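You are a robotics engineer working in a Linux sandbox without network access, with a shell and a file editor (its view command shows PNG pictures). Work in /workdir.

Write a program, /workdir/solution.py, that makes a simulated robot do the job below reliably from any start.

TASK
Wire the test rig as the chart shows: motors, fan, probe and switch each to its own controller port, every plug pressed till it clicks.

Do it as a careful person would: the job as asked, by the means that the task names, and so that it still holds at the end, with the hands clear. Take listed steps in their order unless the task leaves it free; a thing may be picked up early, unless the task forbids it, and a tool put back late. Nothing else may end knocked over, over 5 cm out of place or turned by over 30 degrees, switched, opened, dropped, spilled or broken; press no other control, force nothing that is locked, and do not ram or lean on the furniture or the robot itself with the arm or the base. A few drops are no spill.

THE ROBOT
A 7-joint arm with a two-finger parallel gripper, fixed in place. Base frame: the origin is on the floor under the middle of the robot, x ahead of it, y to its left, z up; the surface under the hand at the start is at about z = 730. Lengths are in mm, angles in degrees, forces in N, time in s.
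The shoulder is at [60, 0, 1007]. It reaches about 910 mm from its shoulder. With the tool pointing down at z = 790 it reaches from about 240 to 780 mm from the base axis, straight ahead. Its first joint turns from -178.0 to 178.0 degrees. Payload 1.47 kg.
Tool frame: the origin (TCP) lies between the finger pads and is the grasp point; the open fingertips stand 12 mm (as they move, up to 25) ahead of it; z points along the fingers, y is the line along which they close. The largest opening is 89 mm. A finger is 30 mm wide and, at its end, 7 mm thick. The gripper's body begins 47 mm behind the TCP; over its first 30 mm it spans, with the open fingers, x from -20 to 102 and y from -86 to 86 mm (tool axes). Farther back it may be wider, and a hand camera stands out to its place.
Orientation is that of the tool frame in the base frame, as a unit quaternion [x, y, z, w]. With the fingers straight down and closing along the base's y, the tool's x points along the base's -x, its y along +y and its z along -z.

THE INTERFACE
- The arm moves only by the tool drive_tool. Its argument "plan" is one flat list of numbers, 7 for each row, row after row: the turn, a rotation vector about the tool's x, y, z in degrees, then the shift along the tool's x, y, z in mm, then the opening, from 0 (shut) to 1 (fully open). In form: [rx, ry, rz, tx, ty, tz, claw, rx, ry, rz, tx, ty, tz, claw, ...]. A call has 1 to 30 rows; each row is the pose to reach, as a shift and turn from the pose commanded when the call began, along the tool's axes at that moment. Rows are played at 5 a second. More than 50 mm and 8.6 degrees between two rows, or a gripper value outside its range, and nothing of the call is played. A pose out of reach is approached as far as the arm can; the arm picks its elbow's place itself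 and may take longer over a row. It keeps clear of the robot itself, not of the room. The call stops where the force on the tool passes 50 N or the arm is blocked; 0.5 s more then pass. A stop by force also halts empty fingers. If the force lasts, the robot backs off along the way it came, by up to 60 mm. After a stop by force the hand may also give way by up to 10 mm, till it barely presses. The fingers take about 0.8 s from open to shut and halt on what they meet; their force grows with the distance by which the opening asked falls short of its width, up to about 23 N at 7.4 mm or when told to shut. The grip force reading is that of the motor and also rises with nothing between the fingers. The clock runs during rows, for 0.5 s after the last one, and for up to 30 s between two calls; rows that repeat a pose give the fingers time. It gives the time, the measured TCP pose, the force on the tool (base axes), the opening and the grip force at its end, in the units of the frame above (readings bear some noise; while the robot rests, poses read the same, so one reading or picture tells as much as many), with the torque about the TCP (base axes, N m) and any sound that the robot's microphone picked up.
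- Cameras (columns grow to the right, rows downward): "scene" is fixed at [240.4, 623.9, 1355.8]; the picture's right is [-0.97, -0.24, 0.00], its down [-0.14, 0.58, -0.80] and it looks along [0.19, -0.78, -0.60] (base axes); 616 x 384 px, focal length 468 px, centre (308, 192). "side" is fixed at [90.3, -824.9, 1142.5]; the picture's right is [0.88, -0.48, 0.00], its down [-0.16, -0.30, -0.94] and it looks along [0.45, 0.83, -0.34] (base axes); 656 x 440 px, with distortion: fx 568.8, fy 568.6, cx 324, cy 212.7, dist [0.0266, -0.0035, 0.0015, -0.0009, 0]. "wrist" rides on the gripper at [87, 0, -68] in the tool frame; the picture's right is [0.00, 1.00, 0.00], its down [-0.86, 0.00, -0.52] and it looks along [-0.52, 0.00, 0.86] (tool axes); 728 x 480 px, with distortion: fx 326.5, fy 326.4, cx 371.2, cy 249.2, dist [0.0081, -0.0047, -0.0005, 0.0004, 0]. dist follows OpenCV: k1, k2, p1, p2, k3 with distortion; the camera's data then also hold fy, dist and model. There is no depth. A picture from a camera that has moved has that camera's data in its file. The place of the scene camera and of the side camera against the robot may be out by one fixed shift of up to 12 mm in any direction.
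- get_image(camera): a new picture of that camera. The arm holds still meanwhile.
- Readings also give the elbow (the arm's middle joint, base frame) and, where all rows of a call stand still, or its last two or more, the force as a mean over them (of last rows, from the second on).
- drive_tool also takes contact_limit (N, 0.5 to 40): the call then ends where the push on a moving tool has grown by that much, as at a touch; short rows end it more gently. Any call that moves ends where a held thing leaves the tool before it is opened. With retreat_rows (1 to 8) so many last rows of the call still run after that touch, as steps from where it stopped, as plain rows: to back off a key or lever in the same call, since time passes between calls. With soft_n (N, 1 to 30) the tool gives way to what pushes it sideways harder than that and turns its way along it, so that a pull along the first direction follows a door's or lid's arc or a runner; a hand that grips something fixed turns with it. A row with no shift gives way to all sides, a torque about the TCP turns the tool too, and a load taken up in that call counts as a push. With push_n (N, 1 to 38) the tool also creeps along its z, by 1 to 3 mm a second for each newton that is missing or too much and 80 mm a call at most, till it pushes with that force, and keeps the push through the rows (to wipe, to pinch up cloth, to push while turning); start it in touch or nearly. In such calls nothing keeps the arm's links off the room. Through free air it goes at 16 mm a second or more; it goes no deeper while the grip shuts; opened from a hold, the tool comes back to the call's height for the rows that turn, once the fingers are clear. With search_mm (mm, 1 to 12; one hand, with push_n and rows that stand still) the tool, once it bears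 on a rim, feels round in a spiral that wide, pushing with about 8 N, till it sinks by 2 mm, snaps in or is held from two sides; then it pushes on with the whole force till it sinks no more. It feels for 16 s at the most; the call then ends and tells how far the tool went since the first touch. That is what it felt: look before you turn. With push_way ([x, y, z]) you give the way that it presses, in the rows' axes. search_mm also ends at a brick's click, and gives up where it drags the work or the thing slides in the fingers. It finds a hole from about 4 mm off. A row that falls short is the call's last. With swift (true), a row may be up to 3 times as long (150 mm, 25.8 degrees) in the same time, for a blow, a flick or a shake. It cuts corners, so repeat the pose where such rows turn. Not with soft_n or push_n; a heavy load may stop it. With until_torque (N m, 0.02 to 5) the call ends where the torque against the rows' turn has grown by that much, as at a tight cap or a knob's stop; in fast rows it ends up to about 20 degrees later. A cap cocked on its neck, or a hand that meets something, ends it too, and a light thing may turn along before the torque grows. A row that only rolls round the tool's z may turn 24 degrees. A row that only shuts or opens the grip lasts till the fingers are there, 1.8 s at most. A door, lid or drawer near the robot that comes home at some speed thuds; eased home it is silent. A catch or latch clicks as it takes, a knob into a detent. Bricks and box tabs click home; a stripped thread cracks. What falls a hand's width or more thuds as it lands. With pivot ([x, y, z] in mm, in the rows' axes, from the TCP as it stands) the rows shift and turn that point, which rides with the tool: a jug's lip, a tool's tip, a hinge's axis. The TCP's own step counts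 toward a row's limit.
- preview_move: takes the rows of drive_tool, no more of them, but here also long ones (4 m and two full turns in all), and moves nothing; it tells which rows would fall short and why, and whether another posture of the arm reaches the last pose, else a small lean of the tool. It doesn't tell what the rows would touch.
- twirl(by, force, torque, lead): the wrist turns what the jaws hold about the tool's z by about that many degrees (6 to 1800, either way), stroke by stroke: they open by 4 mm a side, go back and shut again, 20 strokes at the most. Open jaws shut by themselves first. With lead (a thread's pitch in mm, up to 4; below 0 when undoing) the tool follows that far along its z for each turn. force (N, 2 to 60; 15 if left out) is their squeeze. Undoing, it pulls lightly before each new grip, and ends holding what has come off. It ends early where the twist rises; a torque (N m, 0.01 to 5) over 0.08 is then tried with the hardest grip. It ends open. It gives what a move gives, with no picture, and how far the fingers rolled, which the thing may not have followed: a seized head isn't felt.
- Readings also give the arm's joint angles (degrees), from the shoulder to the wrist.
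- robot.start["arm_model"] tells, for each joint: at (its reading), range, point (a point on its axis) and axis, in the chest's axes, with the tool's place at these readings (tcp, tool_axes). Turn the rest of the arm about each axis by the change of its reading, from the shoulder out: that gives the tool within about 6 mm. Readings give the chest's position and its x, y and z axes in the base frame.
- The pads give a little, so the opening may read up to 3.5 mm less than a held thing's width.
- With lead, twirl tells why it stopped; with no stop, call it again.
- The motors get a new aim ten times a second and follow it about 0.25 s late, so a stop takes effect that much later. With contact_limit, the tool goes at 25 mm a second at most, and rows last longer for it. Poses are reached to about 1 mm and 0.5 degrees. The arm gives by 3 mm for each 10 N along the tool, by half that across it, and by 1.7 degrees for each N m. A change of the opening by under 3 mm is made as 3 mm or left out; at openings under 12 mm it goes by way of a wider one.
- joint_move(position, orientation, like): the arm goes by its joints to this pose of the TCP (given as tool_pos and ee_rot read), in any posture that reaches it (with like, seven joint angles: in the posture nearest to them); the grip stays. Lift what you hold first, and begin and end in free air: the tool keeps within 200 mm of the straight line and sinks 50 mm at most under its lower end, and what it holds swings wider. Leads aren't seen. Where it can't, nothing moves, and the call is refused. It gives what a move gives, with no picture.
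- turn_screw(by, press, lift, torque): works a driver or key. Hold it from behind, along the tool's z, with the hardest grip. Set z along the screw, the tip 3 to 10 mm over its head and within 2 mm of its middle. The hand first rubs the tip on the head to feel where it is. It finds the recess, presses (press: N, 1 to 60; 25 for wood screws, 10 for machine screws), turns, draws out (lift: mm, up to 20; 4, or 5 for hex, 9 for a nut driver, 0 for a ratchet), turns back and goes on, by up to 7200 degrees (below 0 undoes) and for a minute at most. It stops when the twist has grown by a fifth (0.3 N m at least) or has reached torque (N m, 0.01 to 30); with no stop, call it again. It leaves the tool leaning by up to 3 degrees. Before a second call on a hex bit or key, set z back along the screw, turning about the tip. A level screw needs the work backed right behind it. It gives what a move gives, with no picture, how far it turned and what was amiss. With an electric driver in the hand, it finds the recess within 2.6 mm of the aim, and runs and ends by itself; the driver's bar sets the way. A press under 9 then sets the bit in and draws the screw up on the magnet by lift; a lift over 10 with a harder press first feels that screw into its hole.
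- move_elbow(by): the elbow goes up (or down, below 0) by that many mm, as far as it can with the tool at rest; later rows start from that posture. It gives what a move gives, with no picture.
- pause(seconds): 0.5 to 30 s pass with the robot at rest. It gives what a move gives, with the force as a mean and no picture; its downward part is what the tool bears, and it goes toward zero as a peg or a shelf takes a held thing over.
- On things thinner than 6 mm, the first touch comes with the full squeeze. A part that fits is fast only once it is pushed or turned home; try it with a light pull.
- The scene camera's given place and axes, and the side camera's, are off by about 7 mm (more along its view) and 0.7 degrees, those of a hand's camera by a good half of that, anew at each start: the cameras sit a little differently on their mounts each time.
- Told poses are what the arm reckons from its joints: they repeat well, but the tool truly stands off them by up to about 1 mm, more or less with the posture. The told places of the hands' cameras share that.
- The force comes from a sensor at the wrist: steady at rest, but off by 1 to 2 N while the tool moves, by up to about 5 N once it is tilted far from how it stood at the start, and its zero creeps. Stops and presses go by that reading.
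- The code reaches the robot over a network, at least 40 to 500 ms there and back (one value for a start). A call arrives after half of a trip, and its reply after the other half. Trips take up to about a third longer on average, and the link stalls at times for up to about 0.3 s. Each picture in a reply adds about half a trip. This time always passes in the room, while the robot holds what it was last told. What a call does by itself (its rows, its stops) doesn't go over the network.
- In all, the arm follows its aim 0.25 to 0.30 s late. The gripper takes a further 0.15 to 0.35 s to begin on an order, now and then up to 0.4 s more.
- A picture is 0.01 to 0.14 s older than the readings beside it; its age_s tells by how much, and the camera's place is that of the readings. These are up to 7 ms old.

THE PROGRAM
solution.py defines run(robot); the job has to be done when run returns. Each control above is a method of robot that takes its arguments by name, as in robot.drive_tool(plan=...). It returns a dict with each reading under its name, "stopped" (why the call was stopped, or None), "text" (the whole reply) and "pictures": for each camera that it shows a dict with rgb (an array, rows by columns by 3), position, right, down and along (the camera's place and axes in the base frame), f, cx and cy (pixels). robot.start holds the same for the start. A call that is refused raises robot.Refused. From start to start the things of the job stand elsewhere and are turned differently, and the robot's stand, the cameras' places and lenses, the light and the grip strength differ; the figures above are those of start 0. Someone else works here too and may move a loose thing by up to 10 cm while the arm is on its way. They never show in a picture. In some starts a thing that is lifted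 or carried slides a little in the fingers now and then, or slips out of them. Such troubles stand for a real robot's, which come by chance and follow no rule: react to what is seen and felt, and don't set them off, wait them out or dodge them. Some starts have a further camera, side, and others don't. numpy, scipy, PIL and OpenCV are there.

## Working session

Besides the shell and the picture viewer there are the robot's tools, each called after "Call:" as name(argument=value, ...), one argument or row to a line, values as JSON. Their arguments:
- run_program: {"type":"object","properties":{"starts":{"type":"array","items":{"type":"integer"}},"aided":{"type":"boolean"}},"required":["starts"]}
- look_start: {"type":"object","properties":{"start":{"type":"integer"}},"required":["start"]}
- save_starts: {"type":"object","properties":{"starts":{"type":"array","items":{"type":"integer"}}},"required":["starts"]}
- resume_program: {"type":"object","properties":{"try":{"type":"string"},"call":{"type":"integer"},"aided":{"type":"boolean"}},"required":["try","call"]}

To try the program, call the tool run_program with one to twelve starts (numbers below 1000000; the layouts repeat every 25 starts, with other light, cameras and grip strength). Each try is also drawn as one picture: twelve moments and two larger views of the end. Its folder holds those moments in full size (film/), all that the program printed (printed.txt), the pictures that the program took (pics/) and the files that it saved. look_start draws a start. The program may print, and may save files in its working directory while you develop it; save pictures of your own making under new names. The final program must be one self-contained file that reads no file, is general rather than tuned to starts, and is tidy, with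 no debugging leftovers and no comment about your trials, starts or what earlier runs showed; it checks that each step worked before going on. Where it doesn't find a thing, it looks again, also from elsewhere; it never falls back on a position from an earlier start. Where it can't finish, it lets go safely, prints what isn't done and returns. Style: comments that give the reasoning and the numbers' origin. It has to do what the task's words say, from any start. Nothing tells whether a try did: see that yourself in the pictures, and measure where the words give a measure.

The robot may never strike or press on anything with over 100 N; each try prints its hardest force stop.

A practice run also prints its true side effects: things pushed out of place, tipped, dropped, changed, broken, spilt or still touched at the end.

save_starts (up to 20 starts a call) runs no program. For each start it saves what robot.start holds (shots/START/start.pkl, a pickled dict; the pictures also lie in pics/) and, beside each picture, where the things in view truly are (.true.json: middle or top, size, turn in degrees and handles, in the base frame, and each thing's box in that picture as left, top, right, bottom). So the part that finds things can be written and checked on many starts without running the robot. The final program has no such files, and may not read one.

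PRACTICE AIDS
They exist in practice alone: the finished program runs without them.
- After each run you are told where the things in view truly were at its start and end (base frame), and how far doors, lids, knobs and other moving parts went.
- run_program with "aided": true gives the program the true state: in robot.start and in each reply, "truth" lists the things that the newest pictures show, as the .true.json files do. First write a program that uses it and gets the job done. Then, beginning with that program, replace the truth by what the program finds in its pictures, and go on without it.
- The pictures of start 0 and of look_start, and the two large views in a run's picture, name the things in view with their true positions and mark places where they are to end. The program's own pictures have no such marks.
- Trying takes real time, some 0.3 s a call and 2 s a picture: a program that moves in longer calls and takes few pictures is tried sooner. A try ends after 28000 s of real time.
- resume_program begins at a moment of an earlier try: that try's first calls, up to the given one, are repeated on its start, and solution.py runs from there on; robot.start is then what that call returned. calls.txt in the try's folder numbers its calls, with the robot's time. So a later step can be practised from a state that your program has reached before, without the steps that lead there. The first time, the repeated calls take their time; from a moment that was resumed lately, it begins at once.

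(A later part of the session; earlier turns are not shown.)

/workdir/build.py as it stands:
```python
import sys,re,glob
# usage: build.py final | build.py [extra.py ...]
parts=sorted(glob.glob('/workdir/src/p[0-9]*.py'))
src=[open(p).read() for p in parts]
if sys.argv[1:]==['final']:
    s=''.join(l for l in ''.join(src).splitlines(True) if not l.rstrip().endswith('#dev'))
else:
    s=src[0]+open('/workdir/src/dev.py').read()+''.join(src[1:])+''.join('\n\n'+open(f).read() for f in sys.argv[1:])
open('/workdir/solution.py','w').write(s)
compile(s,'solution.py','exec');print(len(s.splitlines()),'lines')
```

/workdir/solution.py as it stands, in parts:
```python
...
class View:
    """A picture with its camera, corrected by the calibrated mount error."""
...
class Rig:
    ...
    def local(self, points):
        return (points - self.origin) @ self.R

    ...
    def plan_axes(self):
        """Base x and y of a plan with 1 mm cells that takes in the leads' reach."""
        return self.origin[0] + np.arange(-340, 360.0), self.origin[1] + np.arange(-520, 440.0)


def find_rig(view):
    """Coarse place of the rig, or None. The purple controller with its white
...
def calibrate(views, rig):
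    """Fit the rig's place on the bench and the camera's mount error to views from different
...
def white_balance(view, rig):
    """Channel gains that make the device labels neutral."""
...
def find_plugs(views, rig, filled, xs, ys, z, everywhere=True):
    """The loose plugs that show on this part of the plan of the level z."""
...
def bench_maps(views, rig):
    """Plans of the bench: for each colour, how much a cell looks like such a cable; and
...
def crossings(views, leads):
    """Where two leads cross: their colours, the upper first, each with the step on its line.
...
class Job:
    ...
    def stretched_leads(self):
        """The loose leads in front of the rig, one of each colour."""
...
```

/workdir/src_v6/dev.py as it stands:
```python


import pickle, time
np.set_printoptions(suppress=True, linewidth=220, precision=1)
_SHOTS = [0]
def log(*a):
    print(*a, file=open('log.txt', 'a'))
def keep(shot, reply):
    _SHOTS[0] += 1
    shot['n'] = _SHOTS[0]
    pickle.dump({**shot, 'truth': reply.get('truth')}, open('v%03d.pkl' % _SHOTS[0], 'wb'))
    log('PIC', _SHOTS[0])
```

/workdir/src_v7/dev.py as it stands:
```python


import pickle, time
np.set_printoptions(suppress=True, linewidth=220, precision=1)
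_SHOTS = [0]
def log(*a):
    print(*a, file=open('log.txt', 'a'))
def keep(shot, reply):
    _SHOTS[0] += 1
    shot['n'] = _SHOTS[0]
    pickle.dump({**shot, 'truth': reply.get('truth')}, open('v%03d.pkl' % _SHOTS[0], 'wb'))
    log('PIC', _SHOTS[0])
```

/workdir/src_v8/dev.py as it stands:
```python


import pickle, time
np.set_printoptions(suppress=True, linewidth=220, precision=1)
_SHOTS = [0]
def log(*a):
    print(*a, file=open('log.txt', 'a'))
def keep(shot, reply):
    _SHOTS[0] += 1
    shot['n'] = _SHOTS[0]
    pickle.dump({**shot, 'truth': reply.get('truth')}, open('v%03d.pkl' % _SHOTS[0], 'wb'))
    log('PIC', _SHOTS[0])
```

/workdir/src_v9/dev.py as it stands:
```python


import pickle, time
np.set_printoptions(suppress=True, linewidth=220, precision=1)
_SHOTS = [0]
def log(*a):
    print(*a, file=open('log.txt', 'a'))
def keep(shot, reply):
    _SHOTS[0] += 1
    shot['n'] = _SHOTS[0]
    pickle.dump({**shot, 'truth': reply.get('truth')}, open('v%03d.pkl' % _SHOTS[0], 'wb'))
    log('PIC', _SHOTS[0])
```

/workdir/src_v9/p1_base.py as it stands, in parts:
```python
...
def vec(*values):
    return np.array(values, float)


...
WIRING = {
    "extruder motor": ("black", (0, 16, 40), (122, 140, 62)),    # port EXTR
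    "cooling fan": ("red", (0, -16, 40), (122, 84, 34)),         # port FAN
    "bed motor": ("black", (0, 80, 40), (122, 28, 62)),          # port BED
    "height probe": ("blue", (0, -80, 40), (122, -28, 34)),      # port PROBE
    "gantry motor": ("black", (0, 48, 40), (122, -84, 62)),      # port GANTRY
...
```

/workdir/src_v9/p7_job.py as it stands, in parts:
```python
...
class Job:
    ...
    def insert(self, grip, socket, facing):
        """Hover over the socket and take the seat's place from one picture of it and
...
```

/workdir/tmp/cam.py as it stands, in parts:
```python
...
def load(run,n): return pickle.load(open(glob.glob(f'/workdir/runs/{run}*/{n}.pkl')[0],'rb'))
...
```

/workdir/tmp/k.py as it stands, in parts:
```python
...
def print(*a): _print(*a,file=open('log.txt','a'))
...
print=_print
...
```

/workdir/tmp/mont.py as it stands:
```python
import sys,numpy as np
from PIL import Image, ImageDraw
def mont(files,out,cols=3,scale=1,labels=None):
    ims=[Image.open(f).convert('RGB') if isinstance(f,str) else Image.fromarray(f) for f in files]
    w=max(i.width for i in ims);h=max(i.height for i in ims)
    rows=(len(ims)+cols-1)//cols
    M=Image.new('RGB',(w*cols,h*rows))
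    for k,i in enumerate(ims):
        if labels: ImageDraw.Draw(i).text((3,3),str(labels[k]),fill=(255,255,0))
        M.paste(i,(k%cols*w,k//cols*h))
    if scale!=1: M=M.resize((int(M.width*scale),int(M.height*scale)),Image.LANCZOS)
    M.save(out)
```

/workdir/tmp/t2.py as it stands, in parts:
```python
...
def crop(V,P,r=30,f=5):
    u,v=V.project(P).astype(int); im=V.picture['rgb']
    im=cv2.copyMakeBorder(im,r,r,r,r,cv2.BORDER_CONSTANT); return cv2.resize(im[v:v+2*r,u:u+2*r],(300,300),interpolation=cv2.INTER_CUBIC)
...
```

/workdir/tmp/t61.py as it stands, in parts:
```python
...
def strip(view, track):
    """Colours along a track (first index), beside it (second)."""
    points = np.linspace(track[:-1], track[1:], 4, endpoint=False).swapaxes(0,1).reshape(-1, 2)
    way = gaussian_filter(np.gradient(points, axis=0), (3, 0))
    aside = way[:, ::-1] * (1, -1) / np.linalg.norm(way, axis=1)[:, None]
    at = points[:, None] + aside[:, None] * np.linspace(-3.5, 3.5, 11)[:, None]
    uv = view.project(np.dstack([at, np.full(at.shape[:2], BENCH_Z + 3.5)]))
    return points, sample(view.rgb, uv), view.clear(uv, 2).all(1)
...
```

View /workdir/tmp/a.png

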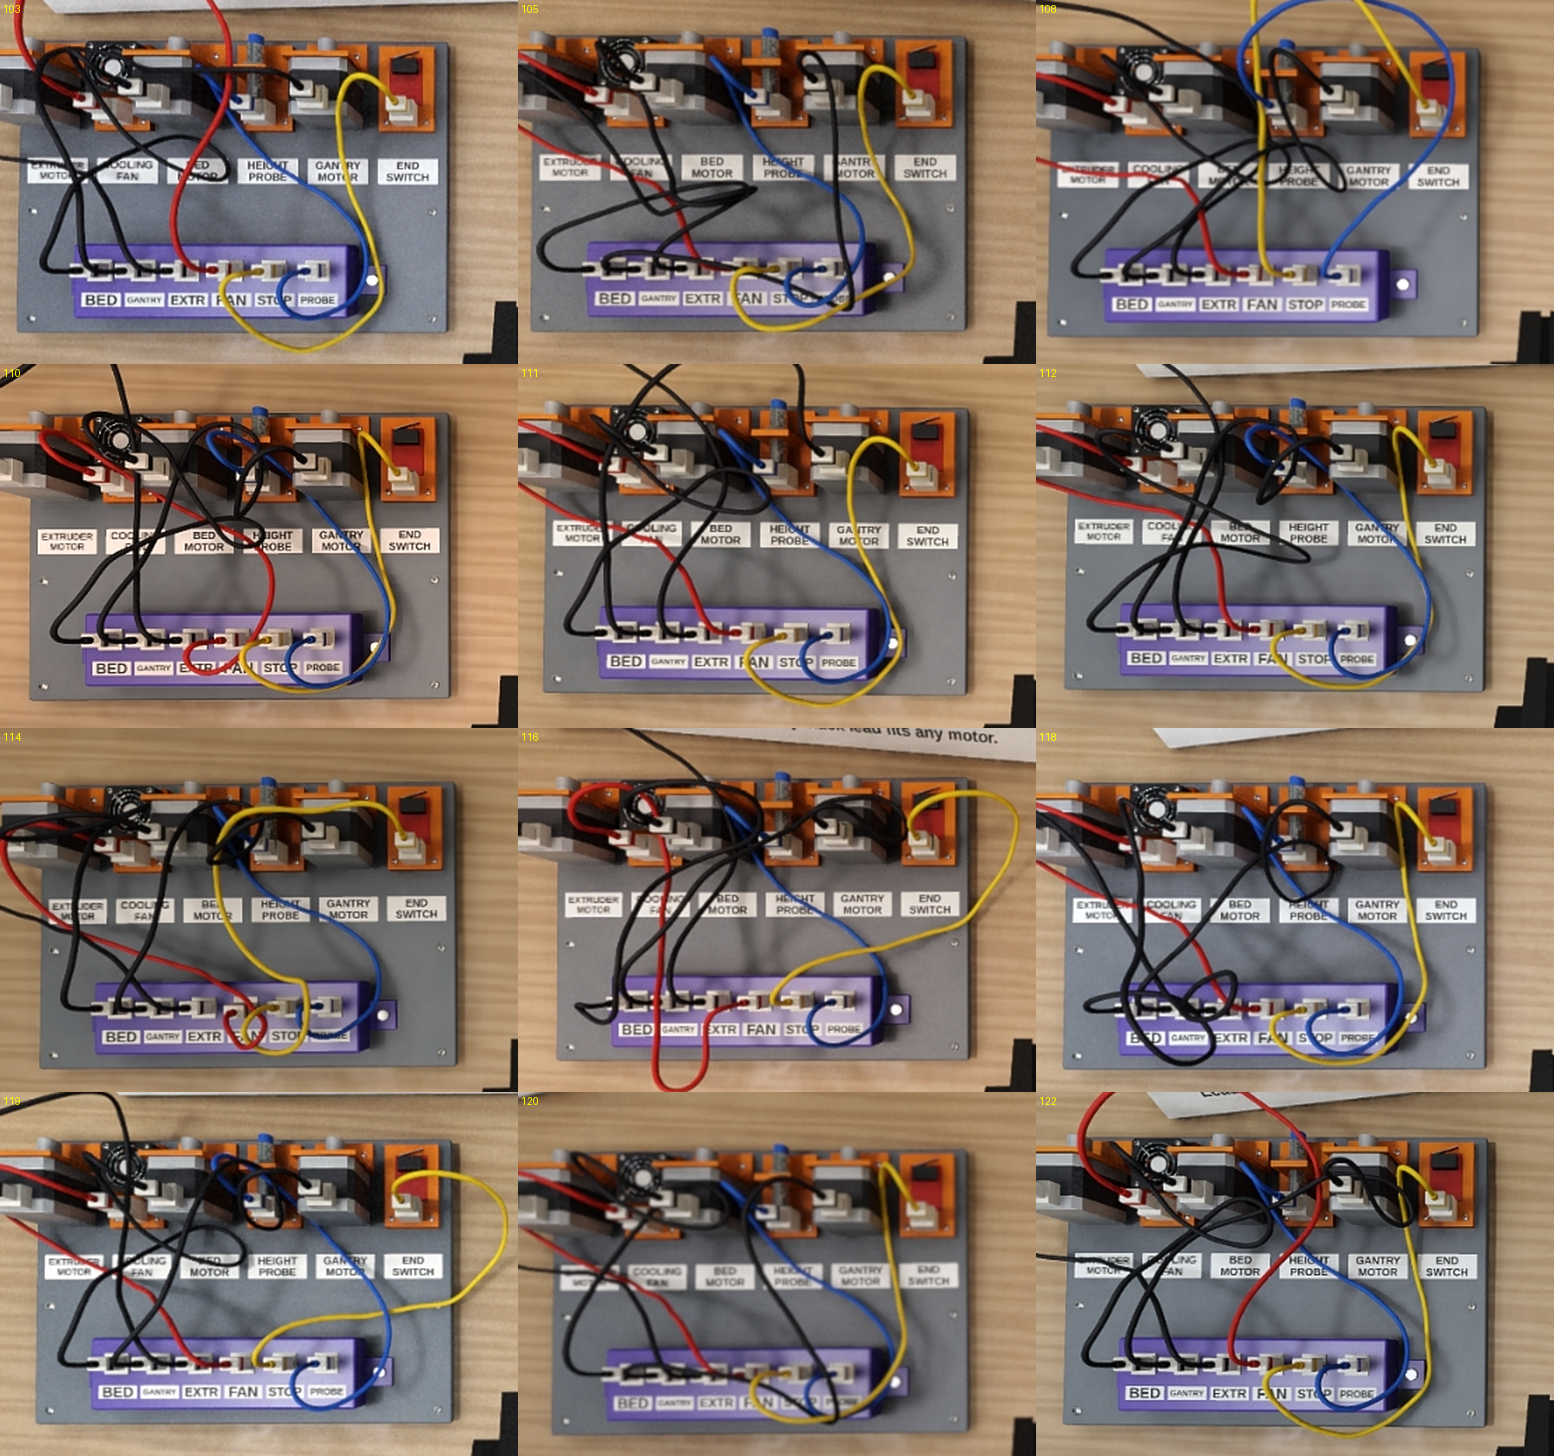

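```bash
cd /workdir && python - <<'E'
import sys,glob,re,json
sys.path.insert(0,'tmp')
from mont import mont
fs=sorted(glob.glob('runs/034_start114/pics/*_wrist.png'),key=lambda f:int(re.search(r'pics/(\d+)_',f).group(1)))
fs=[f for f in fs if 20<=int(re.search(r'pics/(\d+)_',f).group(1))<=430]
print([(f.split('/')[-1][:3], int(json.load(open(f[:-4]+'.json'))['position'][2])) for f in fs])
E
sed -n '/^def crossings/,/^def [a-z_]*(/p' src/p4_plug.py; sed -n '/^class Lead/,/^def [a-z_]*(/p' src/p4_plug.py
```

```text
[('021', 1114), ('024', 1115), ('026', 1052), ('028', 1051), ('031', 984), ('033', 984), ('035', 984), ('039', 974), ('043', 881), ('049', 864), ('063', 832), ('094', 1135), ('097', 1114), ('099', 1114), ('102', 1052), ('104', 1052), ('107', 982), ('109', 983), ('111', 982), ('115', 936), ('118', 861), ('138', 984), ('141', 984), ('143', 984), ('146', 973), ('150', 881), ('155', 863), ('168', 823), ('194', 1134), ('196', 1114), ('198', 1114), ('200', 1052), ('203', 1052), ('205', 984), ('207', 979), ('209', 983), ('213', 936), ('216', 861), ('232', 984), ('235', 984), ('237', 984), ('240', 973), ('243', 881), ('249', 863), ('260', 831), ('283', 1134), ('285', 1114), ('287', 1115), ('289', 1052), ('291', 1051), ('294', 984), ('296', 984), ('298', 984), ('301', 974), ('304', 882), ('318', 864), ('330', 852), ('358', 1134), ('360', 1114), ('362', 1114), ('364', 1052), ('366', 1052), ('369', 976), ('371', 976), ('373', 976), ('376', 974), ('379', 882), ('384', 864), ('396', 831), ('420', 1135), ('422', 1114), ('424', 1114), ('426', 1052), ('428', 1052), ('430', 984)]
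def crossings(views, leads):
    """Where two leads cross: their colours, the upper first, each with the step on its line.
    The lower one's colour breaks off there; side by side, neither does."""
    found, breaks = [], {lead: [lead.breaks(view) for view in views] for lead in leads}
    for a, b in combinations(leads, 2):
        zones, count = label(cdist(a.line, b.line) < 4.5)
        for i, j in (np.nonzero(zones == zone + 1) for zone in range(count)):
            votes = np.array([(off_b[j].max() - off_a[i].max()) / np.linalg.norm(own_a - own_b)
                              for (own_a, off_a), (own_b, off_b) in zip(breaks[a], breaks[b])])
            vote = np.nansum(votes) / max(1, np.isfinite(votes).sum())
            if abs(vote) > 0.25:
                found.append([(a.colour, int(i.mean())), (b.colour, int(j.mean()))][::1 if vote > 0 else -1])
    log("OVER", found)  #dev
    return found


def weave(pairs):
class Lead:
    """A lead that lies flat: its plugs, and its line from nose to nose in steps of 1 mm."""

    def __init__(self, plugs, track):
        self.colour, self.plugs = plugs[0].colour, plugs
        first, last = (plug.p[:2] + np.outer(np.arange(NOSE_LENGTH, -22, -1), plug.axes[:2, 0]) for plug in plugs)
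        cable = np.linspace(track[:-1], track[1:], 4, endpoint=False, axis=1).reshape(-1, 2)
        self.line = np.vstack([first, cable, last[::-1]])

    def breaks(self, view):
        """The cable's colour in the view, and how far each step of the line is from showing
        it; nan where the view does not reach. The plugs count as unbroken."""
        way = gaussian_filter(np.gradient(self.line, axis=0), (3, 0))
        aside = way[:, ::-1] * (1, -1) / np.linalg.norm(way, axis=1)[:, None]
        strip = self.line[:, None] + aside[:, None] * np.linspace(-3.5, 3.5, 11)[:, None]
        uv = view.project(np.dstack([strip, np.full(strip.shape[:2], BENCH_Z + 3.5)]))
        rgb, seen = sample(view.rgb, uv), view.clear(uv, 2).all(1)
        # Every cable is darker than the wood in one channel at least.
        cores = rgb[np.arange(len(rgb)), rgb.min(2).argmin(1)]
        own = np.median(cores[seen] if seen.any() else cores, 0)
        off = np.linalg.norm(rgb - own, axis=2).min(1)
        off[:26] = off[-26:] = 0
        return own, np.where(seen, off, np.nan)

    def is_crossed_by(self, start, yaw, length):
        along, aside = ((self.line - start) @ plug_axes(yaw)[:2, :2]).T
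        return ((aside[1:] * aside[:-1] <= 0) & (along[1:] > 0) & (along[1:] < length)).any()


def crossings(views, leads):
```

```bash
cd /workdir && python - <<'E'
import sys,glob,re,json
sys.path.insert(0,'tmp')
from mont import mont
fs=[f'runs/034_start114/pics/{n:03d}_wrist.png' for n in (94,102,104,194,200,203,205,232,283,289,291,358)]
mont(fs,'tmp/a.png',cols=3,labels=[f.split('/')[-1] for f in fs],scale=0.72)
E
```

```text
(no output)
```

View /workdir/tmp/a.png

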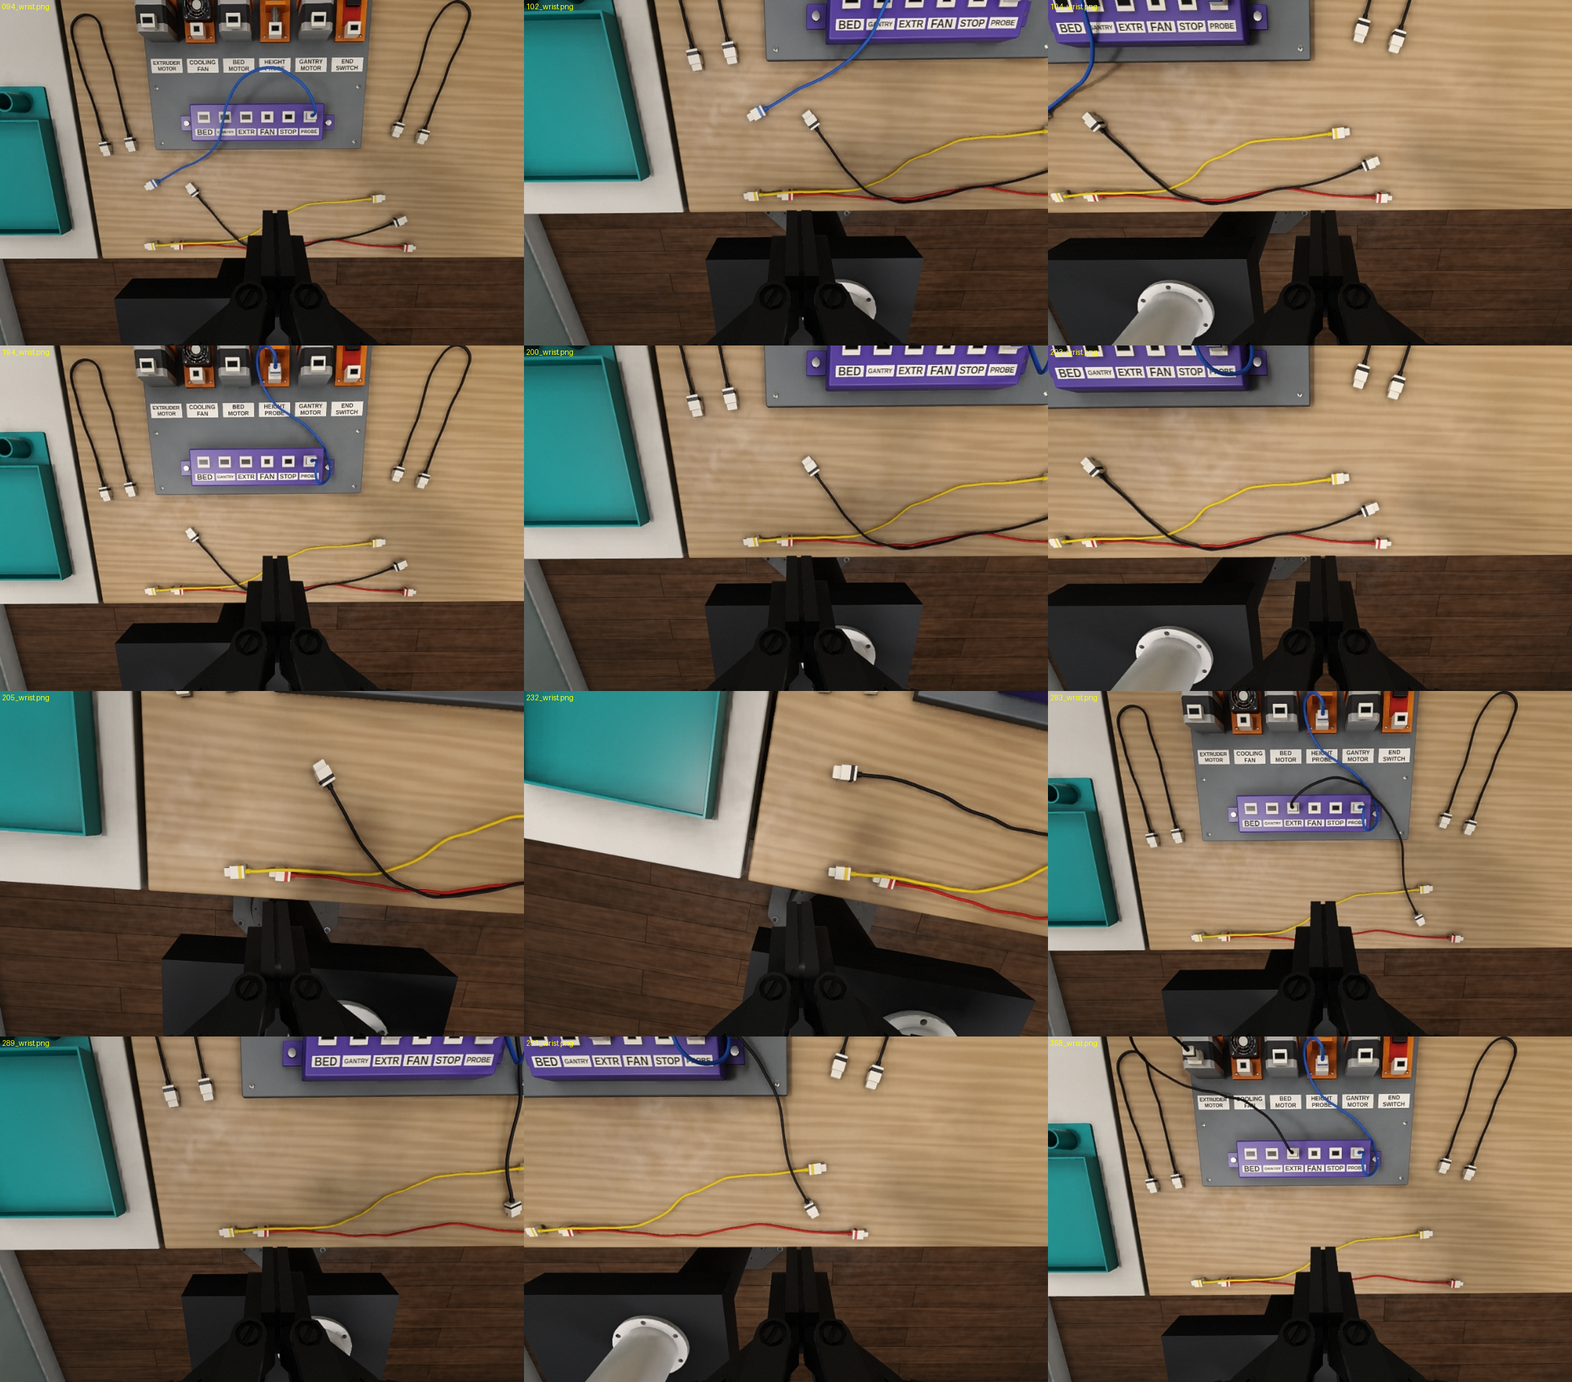

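```bash
cd /workdir && python build.py && cp solution.py tmp/devsol.py && cat > tmp/off.py <<'E'
import sys,glob,re,json,numpy as np
sys.path.insert(0,'/workdir/tmp')
import devsol as S
from PIL import Image
S.log=lambda *a: print(*a) if S.VERB else None
S.VERB=True
CAMAX=np.c_[[0,1,0],[-0.857,0,-0.515],[-0.515,0,0.857]]
def num(f): return int(re.search(r'pics/(\d+)_',f).group(1))
def files(run,s): return sorted(glob.glob(f'/workdir/runs/{run}_start{s}/pics/*_wrist.png'),key=num)
def load(f,opening=0):
    c=json.load(open(f[:-4]+'.json'))
    c['rgb']=np.array(Image.open(f).convert('RGB'))
    for k in ('position','right','down','along'): c[k]=np.array(c[k],float)
    R=np.c_[c['right'],c['down'],c['along']]@CAMAX.T
    c['tool']=R; c['tcp']=c['position']-R@S.CAMERA; c['opening']=opening
    return c
class J(S.Job):
    def __init__(self,run,s):
        self.fs=files(run,s)
        if num(self.fs[0])==0: self.fs=self.fs[1:]
        v=[S.View(load(f)) for f in self.fs[:6]]
        rig=S.find_rig(v[0]); self.rig,self.mount,share=S.calibrate(v,rig)
        self.gain=S.white_balance(v[0],self.rig); self.filled=[]
    def see(self,nums,filled=()):
        self.filled=list(filled); rig=self.rig
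        self.views=views=[S.View(load(f),self.mount,self.gain) for f in self.fs if num(f) in nums]
        xs,ys=rig.plan_axes()
        self.plugs=S.find_plugs(views,rig,self.filled,xs[:-110],ys,S.BENCH_Z+S.BODY_HEIGHT)
        self.cables,self.room=S.bench_maps(views,rig)
E
cd tmp && python - <<'E'
from off import *
j=J('034',114); print([num(f) for f in j.fs[:12]], j.rig.origin)
W=S.WIRING
for nums,filled in (((194,196,198,200,203),W['height probe'][1:]),((358,360,362,364,366),W['height probe'][1:]+W['extruder motor'][1:])):
    j.see(nums,filled)
    for p in j.plugs: print(p, j.rig.local(p.middle))
    leads=j.stretched_leads(); print([(l.colour,len(l.line)) for l in leads])
    S.crossings(j.views,leads)
E
```

```text
1982 lines
[4, 6, 9, 11, 14, 16, 19, 21, 24, 26, 28, 31] [498.  -65.8 730. ]
<black [374.   49.8 733.9] y36 d2 r0 s0.98> [-124.1  115.6    3.9]
<black [ 480.9 -298.4  734.8] y165 d2 r1 s1.00> [ -17.1 -232.6    4.8]
<red [ 264.8 -338.6  735. ] y-91 d2 r-0 s1.00> [-233.1 -272.9    5. ]
<black [ 315.5 -316.4  734.6] y-66 d1 r0 s1.00> [-182.4 -250.6    4.6]
<black [452.  193.8 733.8] y-170 d-3 r1 s1.00> [-46.2 259.6   3.8]
<black [ 469.2 -340.8  734.9] y165 d1 r0 s0.95> [ -28.7 -275.     4.9]
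<black [459.  150.3 733.7] y-170 d-3 r1 s1.00> [-39.1 216.1   3.7]
<yellow [ 359.6 -273.3  734.5] y-84 d1 r2 s1.00> [-138.3 -207.5    4.5]
<yellow [269.7 135.7 733.5] y94 d0 r-3 s0.84> [-228.4  201.4    3.5]
<red [268.9  84.4 732.2] y88 d-2 r88 s0.96> [-229.2  150.1    2.2]
   trace <black [374.   49.8 733.9] y36 d2 r0 s0.98> (np.float64(0.9875875631981131), <black [ 315.5 -316.4  734.6] y-66 d1 r0 s1.00>)
   trace <red [ 264.8 -338.6  735. ] y-91 d2 r-0 s1.00> (np.float64(0.9612509917258423), <red [268.9  84.4 732.2] y88 d-2 r88 s0.96>)
   trace <yellow [ 359.6 -273.3  734.5] y-84 d1 r2 s1.00> (np.float64(0.9918032105775616), <yellow [269.7 135.7 733.5] y94 d0 r-3 s0.84>)
[('black', 458), ('red', 458), ('yellow', 458)]
OVER [[('black', 181), ('red', 292)], [('black', 280), ('red', 194)], [('black', 136), ('yellow', 281)], [('yellow', 360), ('red', 410)], [('yellow', 361), ('red', 411)], [('red', 448), ('yellow', 399)]]
<red [ 264.6 -339.   734.6] y-92 d2 r0 s0.97> [-233.4 -273.3    4.6]
<black [ 480.8 -298.5  734.9] y165 d2 r1 s0.97> [ -17.1 -232.7    4.9]
<black [ 469.1 -341.   735.1] y165 d1 r1 s1.00> [ -28.8 -275.1    5.1]
<black [452.1 194.6 732.7] y-170 d-2 r0 s1.00> [-46.1 260.4   2.7]
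<black [459.2 150.8 733. ] y-170 d-2 r-0 s1.00> [-39.  216.6   3. ]
<yellow [ 359.9 -274.   734.7] y-84 d1 r1 s1.00> [-138.1 -208.2    4.7]
<red [269.   84.3 732.1] y88 d-2 r86 s0.97> [-229.1  150.1    2.1]
<yellow [270.9 133.5 735.5] y98 d10 r1 s0.93> [-227.3  199.3    5.5]
   trace <red [ 264.6 -339.   734.6] y-92 d2 r0 s0.97> (np.float64(0.9939908417797086), <red [269.   84.3 732.1] y88 d-2 r86 s0.97>)
   trace <yellow [ 359.9 -274.   734.7] y-84 d1 r1 s1.00> (np.float64(0.9924278942893996), <yellow [270.9 133.5 735.5] y98 d10 r1 s0.93>)
[('red', 458), ('yellow', 458)]
OVER [[('red', 448), ('yellow', 398)]]
```

```bash
cd /workdir && python - <<'E'
import sys,glob,re,json
sys.path.insert(0,'tmp')
from mont import mont
fs=[f'runs/034_start114/pics/{n:03d}_wrist.png' for n in (369,373,376,379,384,396)]
mont(fs,'tmp/a.png',cols=3,labels=[f.split('/')[-1] for f in fs],scale=0.72)
E
sed -n '/^def is_hemmed/,/^class [A-Za-z_]*/p' src/p4_plug.py | head -90;  sed -n '/^def bench_maps/,/^def [a-z_]*(/p' src/p4_plug.py
```

```text
def is_hemmed(plug, cables, rig):
    """Whether a cable runs where the fingers come down beside a plug on the bench. They
    would stand on it, or take it along."""
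    beside = [[(x, side * y, 0) for y in np.arange(9.5, 22) for side in (1, -1)] for x in (-19, -16, -13, -10)]
    points = plug.p + beside @ plug_axes(plug.yaw).T
    likest = np.max([on_plan(plan, rig, points) for plan in cables.values()], (0, 2))
    # A cable reads 1, the plug's own shadow up to 0.8.
    return (likest > 0.9).sum() > 1 and (rig.support(points) == BENCH_Z).all()


def trace(plug, others, cables, rig):
    """The plug at the other end of a lead that lies flat, and the track to it; None twice if there
    is none. A beam of gently bending tracks follows the cable for the lead's length."""
    step, bends = 4.0, vec(-18, -9, -3, 0, 3, 9, 18)
    tracks, way, score = plug.point(-22, 0, 0)[None, None, :2], vec(plug.yaw + 180), vec(0)
    best = (0.62, None, None)       # least mean likeness along a true track
    for k in range(1, int((LEAD_LENGTH + 15) / step)):
        way = (way[:, None] + bends).ravel()
        at = np.repeat(tracks[:, -1], len(bends), 0) + step * np.c_[np.cos(np.radians(way)), np.sin(np.radians(way))]
        score = (score[:, None] - (bends / 35) ** 2).ravel() + on_plan(cables[plug.colour], rig, at)
        order = np.argsort(-score)
        cells = np.round(at[order] / 2) @ (1e6, 1e3) + np.round(way[order] % 360 / 12)
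        kept = order[np.sort(np.unique(cells, return_index=True)[1])[:500]]
        at, way, score = at[kept], way[kept], score[kept]
        tracks = np.hstack([tracks[kept // len(bends)], at[:, None]])
        for other in others if k * step > LEAD_LENGTH - 50 else []:
            arrived = (np.linalg.norm(at - other.point(-24, 0, 0)[:2], axis=1) < 5) & (abs(wrap(way - other.yaw)) < 45)
            if other is not plug and arrived.any() and score[arrived.argmax()] / k > best[0]:
                best = (score[arrived.argmax()] / k, other, tracks[arrived.argmax()])
    log("   trace", plug, best[:2])  #dev
    return best[1:]


class Lead:
def bench_maps(views, rig):
    """Plans of the bench: for each colour, how much a cell looks like such a cable; and
    each cell's distance from anything that is not bare, seen wood."""
    cables, odd, count = 0, 0, 0
    for view in views:
        plan, seen = view.plan(view.rgb, *rig.plan_axes(), BENCH_Z + 2)
        # Coloured cables are bright in one channel at least; black ones in none.
        ridge = cv2.morphologyEx(np.log(plan.max(2) + 20), cv2.MORPH_BLACKHAT, np.ones((9, 9)))
        light = cv2.GaussianBlur(np.log(plan.min(2) + 20), (0, 0), 1)
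        marked = abs(light - cv2.blur(light, (21, 21))) > 0.2
        wood = cv2.blur(plan[..., 0] - 1.15 * plan[..., 2], (5, 5)) > 0
        cables = cables + seen * np.vstack([[np.minimum(ridge / 0.5, 1)], tints(plan + 10)])
        odd, count = odd + seen * (marked | ~wood), count + seen
    bare = (count > 0) & (odd < 0.5 * count)
    return (dict(zip(COLOURS, np.where(count > 0, cables / np.maximum(count, 1), 0.6))),
            cv2.distanceTransform(bare.astype(np.uint8), cv2.DIST_L2, 3))


def on_plan(plan, rig, points):
```

View /workdir/tmp/a.png

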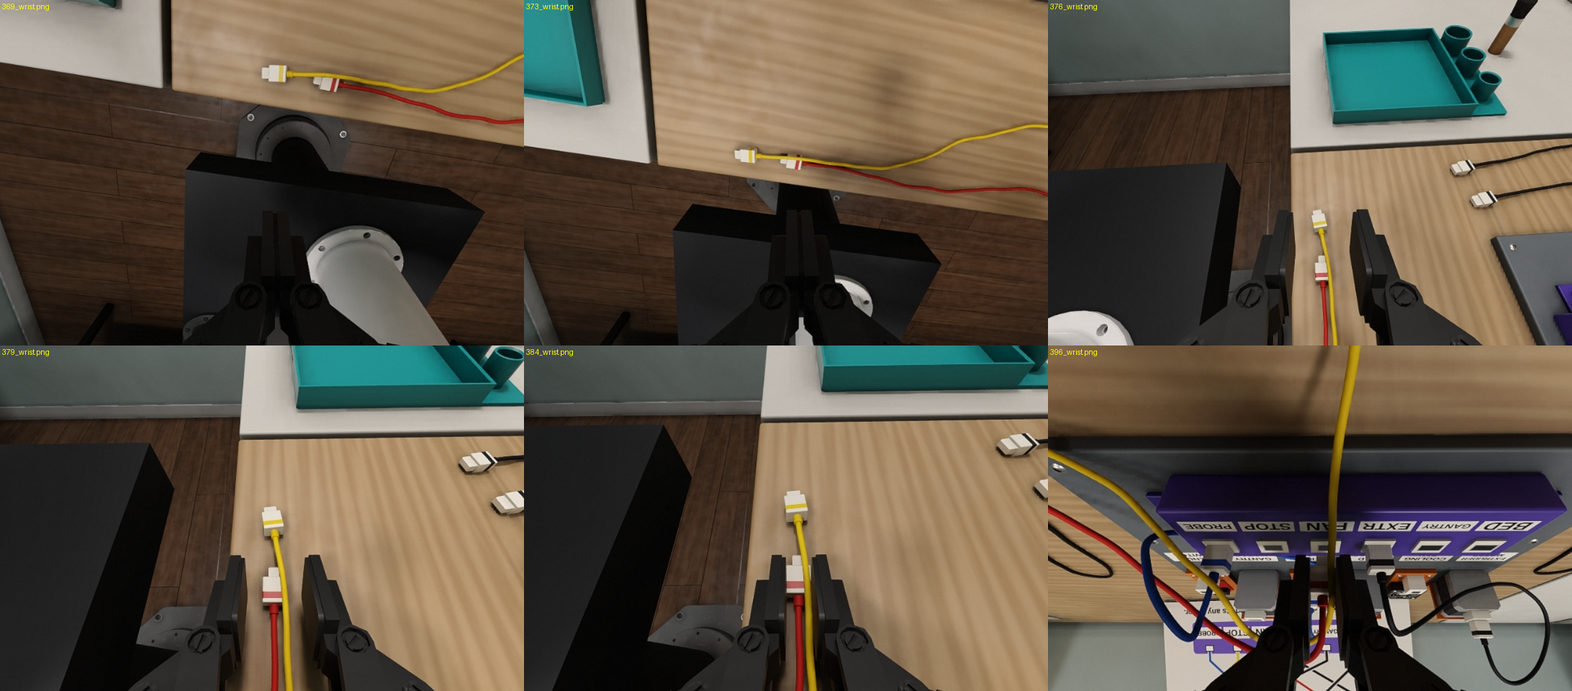

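```bash
cd /workdir/tmp && ls -d ../runs/02[678]_* ../runs/031_* ../runs/034_* | wc -l && cat > plugx.py <<'E'
import os
os.environ['OMP_NUM_THREADS']='1';os.environ['OPENBLAS_NUM_THREADS']='1'
from off import *
import pickle
from multiprocessing import Pool
S.VERB=False
def one(a):
    run,s=a
    try:
        j=J(run,s)
    except Exception as e:
        return []
    z=[json.load(open(f[:-4]+'.json'))['position'][2] for f in j.fs]
    out=[]
    sets=[k for k in range(len(z)-4) if np.abs(np.array(z[k:k+5])-(1135,1114,1114,1052,1052)).max()<8]
    for k in sets[:7]:
        nums=[num(f) for f in j.fs[k:k+5]]
        j.see(nums,[x for w in S.WIRING.values() for x in w[1:]])
        leads=j.stretched_leads()
        if len(leads)<2:
            if k!=sets[0] and len(j.plugs)<7: break
            continue
        out.append(dict(run=run,s=s,nums=nums,mount=j.mount,gain=j.gain,leads=leads,rig=j.rig))
    return out
if __name__=='__main__':
    todo=[tuple(re.search(r'(\d+)_start(\d+)',d).groups()) for d in sorted(glob.glob('../runs/02[78]_*')+glob.glob('../runs/031_*')+glob.glob('../runs/034_*'))]
    with Pool(2) as p: r=sum(p.map(one,todo,1),[])
    pickle.dump(r,open('plugx.pkl','wb')); print(len(r))
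E
time timeout 570 python plugx.py
```

```text
57
real	9m30.012s
user	0m0.504s
sys	0m0.095s
```

```bash
cd /workdir/tmp && pkill -f plugx.py; mkdir -p px && python - <<'E'
s=open('plugx.py').read()
s=s.replace("    return out\nif","    pickle.dump(out,open(f'px/{run}_{s}.pkl','wb'))\n    return out\nif").replace("for k in sets[:7]:","for k in sets[:7:2]:")
open('plugx.py','w').write(s)
E
nohup python plugx.py > plugx.out 2>&1 &
sleep 240; ls /workdir/tmp/px | wc -l; cat /workdir/tmp/plugx.out
```

```text
15
```

```bash
cd /workdir/tmp && python - <<'E'
from off import *
fs=files('034',116)
z=[json.load(open(f[:-4]+'.json'))['position'][2] for f in fs]
sets=[k for k in range(len(z)-4) if np.abs(np.array(z[k:k+5])-(1135,1114,1114,1052,1052)).max()<8]
print([num(fs[k]) for k in sets], len(fs))
from mont import mont
mont([fs[k] for k in sets][:20],'a.png',cols=4,labels=[num(fs[k]) for k in sets],scale=0.55)
E
```

```text
[19, 63, 147, 215, 279, 384, 471, 534, 1002, 1291, 1328, 1411, 1476, 1514, 1602, 1714] 310
```

View /workdir/tmp/a.png

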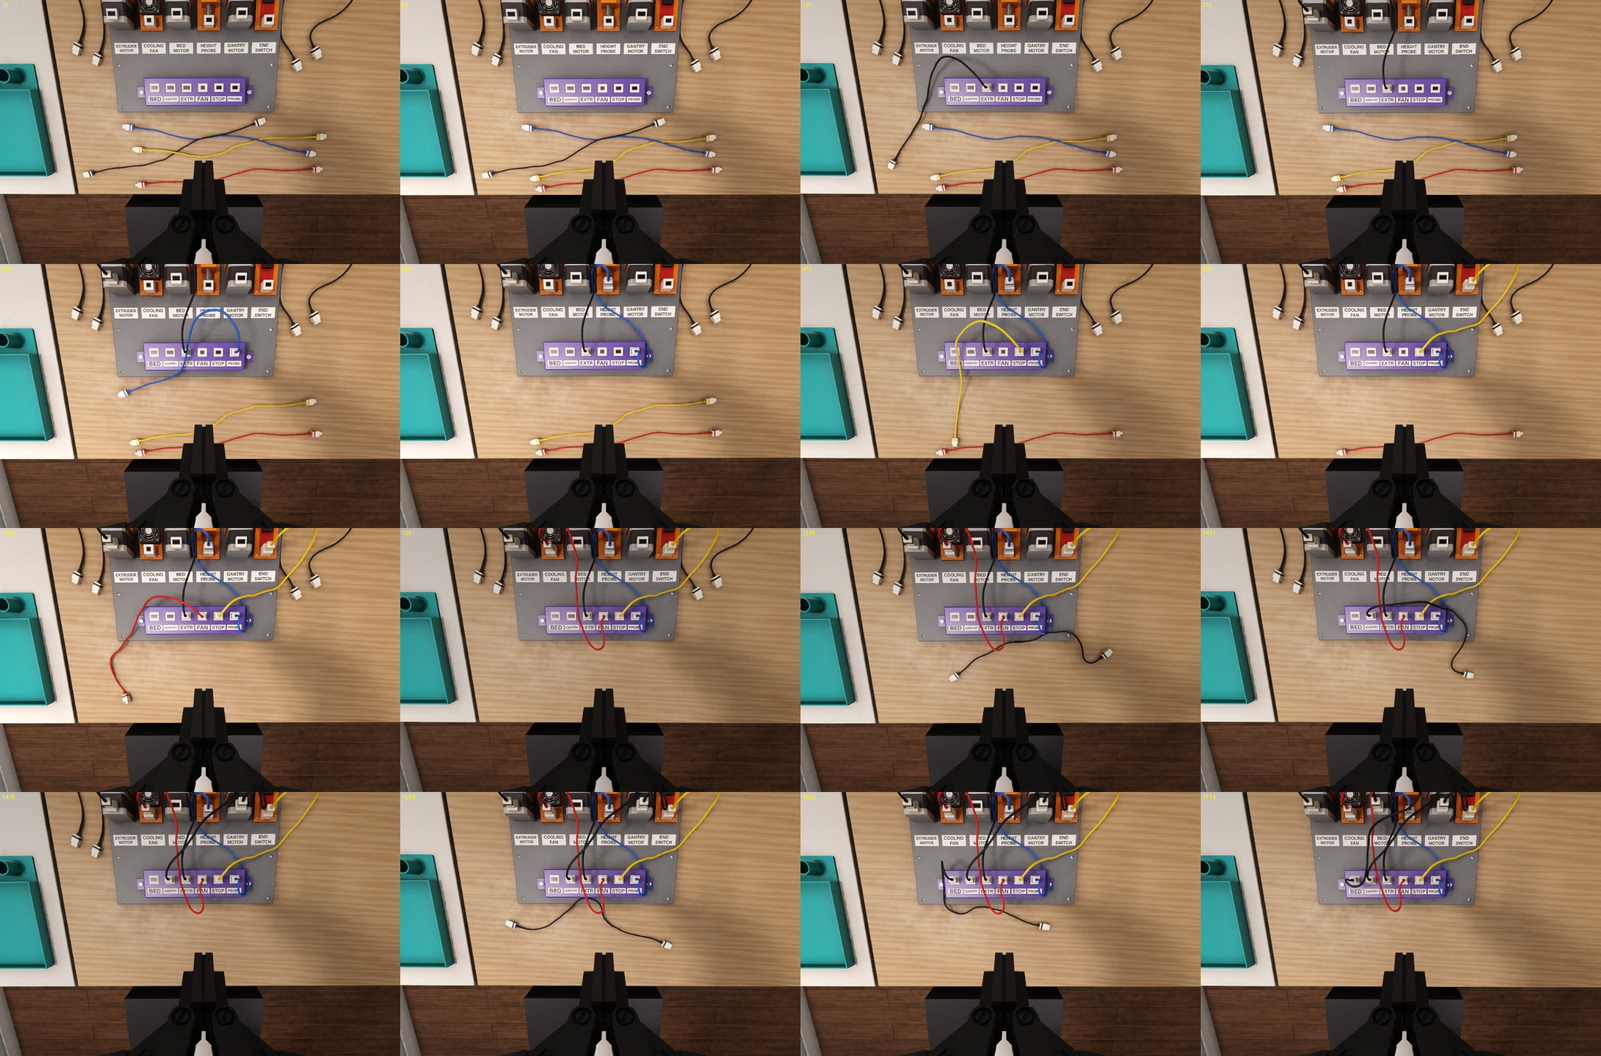

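```bash
cd /workdir/tmp && python - <<'E'
from off import *
from mont import mont
fs=[f for f in files('034',116) if 543<num(f)<1002]
z=[json.load(open(f[:-4]+'.json'))['position'][2] for f in fs]
print([(num(f),int(a)) for f,a in zip(fs,z)])
sel=[f for f,a in zip(fs,z) if a<900]
ims=[np.array(Image.open(f).convert('RGB').crop((190,150,550,480))) for f in sel]
mont(ims[:35],'a.png',cols=7,labels=[num(f) for f in sel],scale=0.62)
E
```

```text
[(545, 985), (548, 982), (550, 985), (553, 931), (556, 855), (572, 984), (574, 985), (576, 984), (579, 936), (582, 862), (598, 985), (600, 983), (602, 984), (605, 974), (608, 881), (614, 864), (625, 831), (678, 983), (680, 984), (682, 984), (686, 973), (689, 881), (703, 864), (718, 986), (720, 987), (723, 987), (726, 906), (729, 832), (744, 984), (746, 978), (748, 984), (751, 973), (754, 881), (769, 863), (784, 987), (786, 982), (788, 987), (791, 973), (794, 881), (809, 863), (824, 986), (826, 981), (828, 986), (831, 905), (834, 830), (850, 984), (852, 978), (854, 984), (857, 973), (860, 881), (874, 863), (890, 863), (905, 1004), (909, 999), (911, 998), (913, 1004), (915, 1065), (917, 1064), (919, 1063), (921, 1004), (923, 1004), (925, 1064), (927, 1064), (929, 1064), (932, 963), (936, 979), (938, 980), (947, 973), (950, 881), (955, 864), (961, 863), (976, 834)]
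```

View /workdir/tmp/a.png

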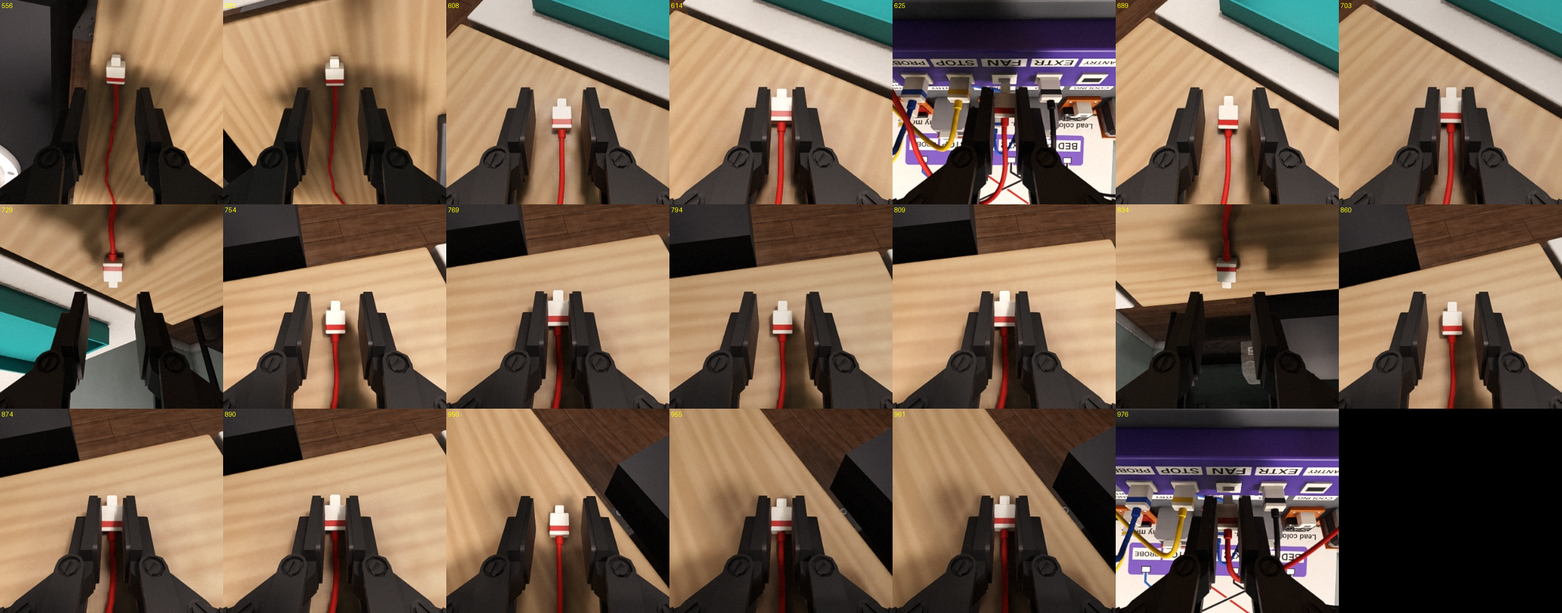

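```bash
cd /workdir/tmp && cat > insp.py <<'E'
from off import *
S.VERB=False
run,s,lo,hi=sys.argv[1],sys.argv[2],int(sys.argv[3]),int(sys.argv[4])
j=J(run,s)
fs=[f for f in j.fs if lo<num(f)<hi]
P=[load(f) for f in fs]
k=0
while k<len(fs)-2:
    z=[p['position'][2] for p in P[k:k+3]]
    if all(970<a<992 for a in z) and num(fs[k+2])-num(fs[k])<8:
        views=[S.View(p,j.mount,j.gain) for p in P[k:k+3]]
        p=P[k+2]; d=p['tool']@S.vec(-np.sin(np.radians(19)),0,np.cos(np.radians(19)))
        c=p['position']+250*d
        xs,ys=(a+np.arange(-130,130.0) for a in c[:2])
        near=S.find_plugs(views,j.rig,[x for w in S.WIRING.values() for x in w[1:]],xs,ys,740)
        near.sort(key=lambda q:np.linalg.norm(q.middle-c))
        print(num(fs[k]),near[:1], near and j.rig.local(near[0].middle))
        k+=3
    else:
        print('   ',num(fs[k]),int(P[k]['position'][2]),end=''); k+=1
E
python insp.py 034 116 543 1291; ls px | wc -l
```

```text
545 [<red [211.4 170.  734.6] y100 d-1 r1 s1.00>] [-235.5  134.6    4.6]
    553 931    556 855572 [<red [315.1 277.9 734.4] y76 d2 r1 s1.00>] [-131.8  242.4    4.4]
    579 936    582 862598 [<red [325.4 290.3 734.5] y115 d1 r2 s0.93>] [-121.5  254.8    4.5]
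    605 974    608 881    614 864    625 831678 [<red [319.2 294.4 737.5] y123 d-18 r-0 s0.89>] [-127.6  258.9    7.5]
    686 973    689 881    703 864718 [<red [317.8 292.6 737.2] y131 d-18 r5 s0.89>] [-129.1  257.2    7.2]
    726 906    729 832744 [<red [245.5 232.8 737.6] y169 d-12 r6 s0.84>] [-201.4  197.4    7.6]
    751 973    754 881    769 863784 [<red [244.9 233.  736.9] y171 d-18 r4 s0.86>] [-202.   197.6    6.9]
    791 973    794 881    809 863824 [<red [245.  234.6 737. ] y170 d-18 r5 s0.95>] [-201.9  199.1    7. ]
    831 905    834 830850 [<red [245.  230.  737.6] y164 d-17 r6 s0.89>] [-201.9  194.6    7.6]
    857 973    860 881    874 863    890 863    905 1004    909 999    911 998    913 1004    915 1065    917 1064    919 1063    921 1004    923 1004    925 1064    927 1064    929 1064    932 963    936 979    938 980    947 973    950 881    955 864    961 863    976 834    1002 1134    1004 1114    1006 1114    1008 1052    1010 10521012 [<red [262.1 202.8 738.2] y-157 d-21 r13 s0.93>] [-184.8  167.4    8.2]
    1019 974    1022 881    1036 8641051 [<red [260.1 206.2 738.5] y-157 d-21 r12 s0.94>] [-186.8  170.8    8.5]
    1058 973    1061 881    1075 8631091 [<red [260.6 206.9 738.6] y-161 d-23 r13 s0.90>] [-186.3  171.5    8.6]
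    1098 902    1101 8271119 [<red [ 244.6 -214.7  738.5] y-108 d-20 r7 s0.95>] [-202.4 -250.2    8.5]
    1127 973    1131 881    1144 8641159 [<red [ 245.8 -215.3  737.5] y-88 d-15 r7 s0.98>] [-201.1 -250.7    7.5]
    1168 910    1171 8351188 [<red [ 319.7 -264.1  736.6] y-79 d-14 r3 s1.00>] [-127.2 -299.5    6.6]
    1195 913    1198 8371214 [<red [ 381.7 -305.   735.5] y-75 d-4 r-2 s0.92>] [ -65.3 -340.5    5.5]
    1221 974    1224 88127
```

```bash
cd /workdir && cat > tmp/raised.py <<'E'
import glob,re
for f in sorted(glob.glob('runs/0[123]*/log.txt')):
    L=[l for l in open(f) if re.match(r'PICK|LAY|  INSPECT|SEATED|TROUBLE|  BED|  insertion',l)]
    for k,l in enumerate(L):
        m=re.match(r'PICK <(\w+) .* d(-?\d+) r(-?\d+)',l)
        if m and int(m.group(2))<-7:
            nx=[]
            for x in L[k+1:k+8]:
                if x.startswith('  INSPECT'): nx.append('-> '+re.search(r'd-?\d+ r-?\d+',x).group(0)); break
                nx.append(x.strip()[:42])
                if x.startswith('SEATED'): break
            print(f.split('/')[1],m.group(1),'d',m.group(2),'r',m.group(3),'port' if '(0,' in l else 'dev',' | '.join(nx)[:190])
E
python tmp/raised.py | tail -50; ls tmp/px | wc -l
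```

```text
017_start3 yellow d -8 r -28 dev TROUBLE something lies under the fingers b | LAY <yellow [ 363.5 -167.6  738.3] y-91 d- | LAY <yellow [341.3 176.2 734.7] y133 d-2 r | PICK <yellow [ 314.  -279.3  737. ] y-130  | SEATED (12
023_start33 black d -9 r 54 dev insertion False (0, 0) 0 | TROUBLE the black plug did not go in | -> d-19 r88
023_start37 yellow d -8 r -1 dev insertion True (0, 0) 1 | SEATED (122, -140, 34) 180
028_start88 red d -9 r -37 dev BED gap 2.5 force 32 open 10.1 -> 10.1 | TROUBLE the red plug cannot reach its sock | -> d-12 r-76
030_start88 red d -8 r 77 port insertion True (-1.8, 0) 2 | SEATED (0, -16, 40) 90
031_start115 black d -12 r -0 dev BED gap 0.5 force 26 open 14.0 -> 14.0 | TROUBLE the black plug did not go in | -> d-1 r-1
031_start121 black d -10 r 2 dev BED gap 0.1 force 24 open 13.9 -> 13.9 | insertion False (1.2, 0) 1 | TROUBLE the black plug did not go in | -> d-3 r16
28
```

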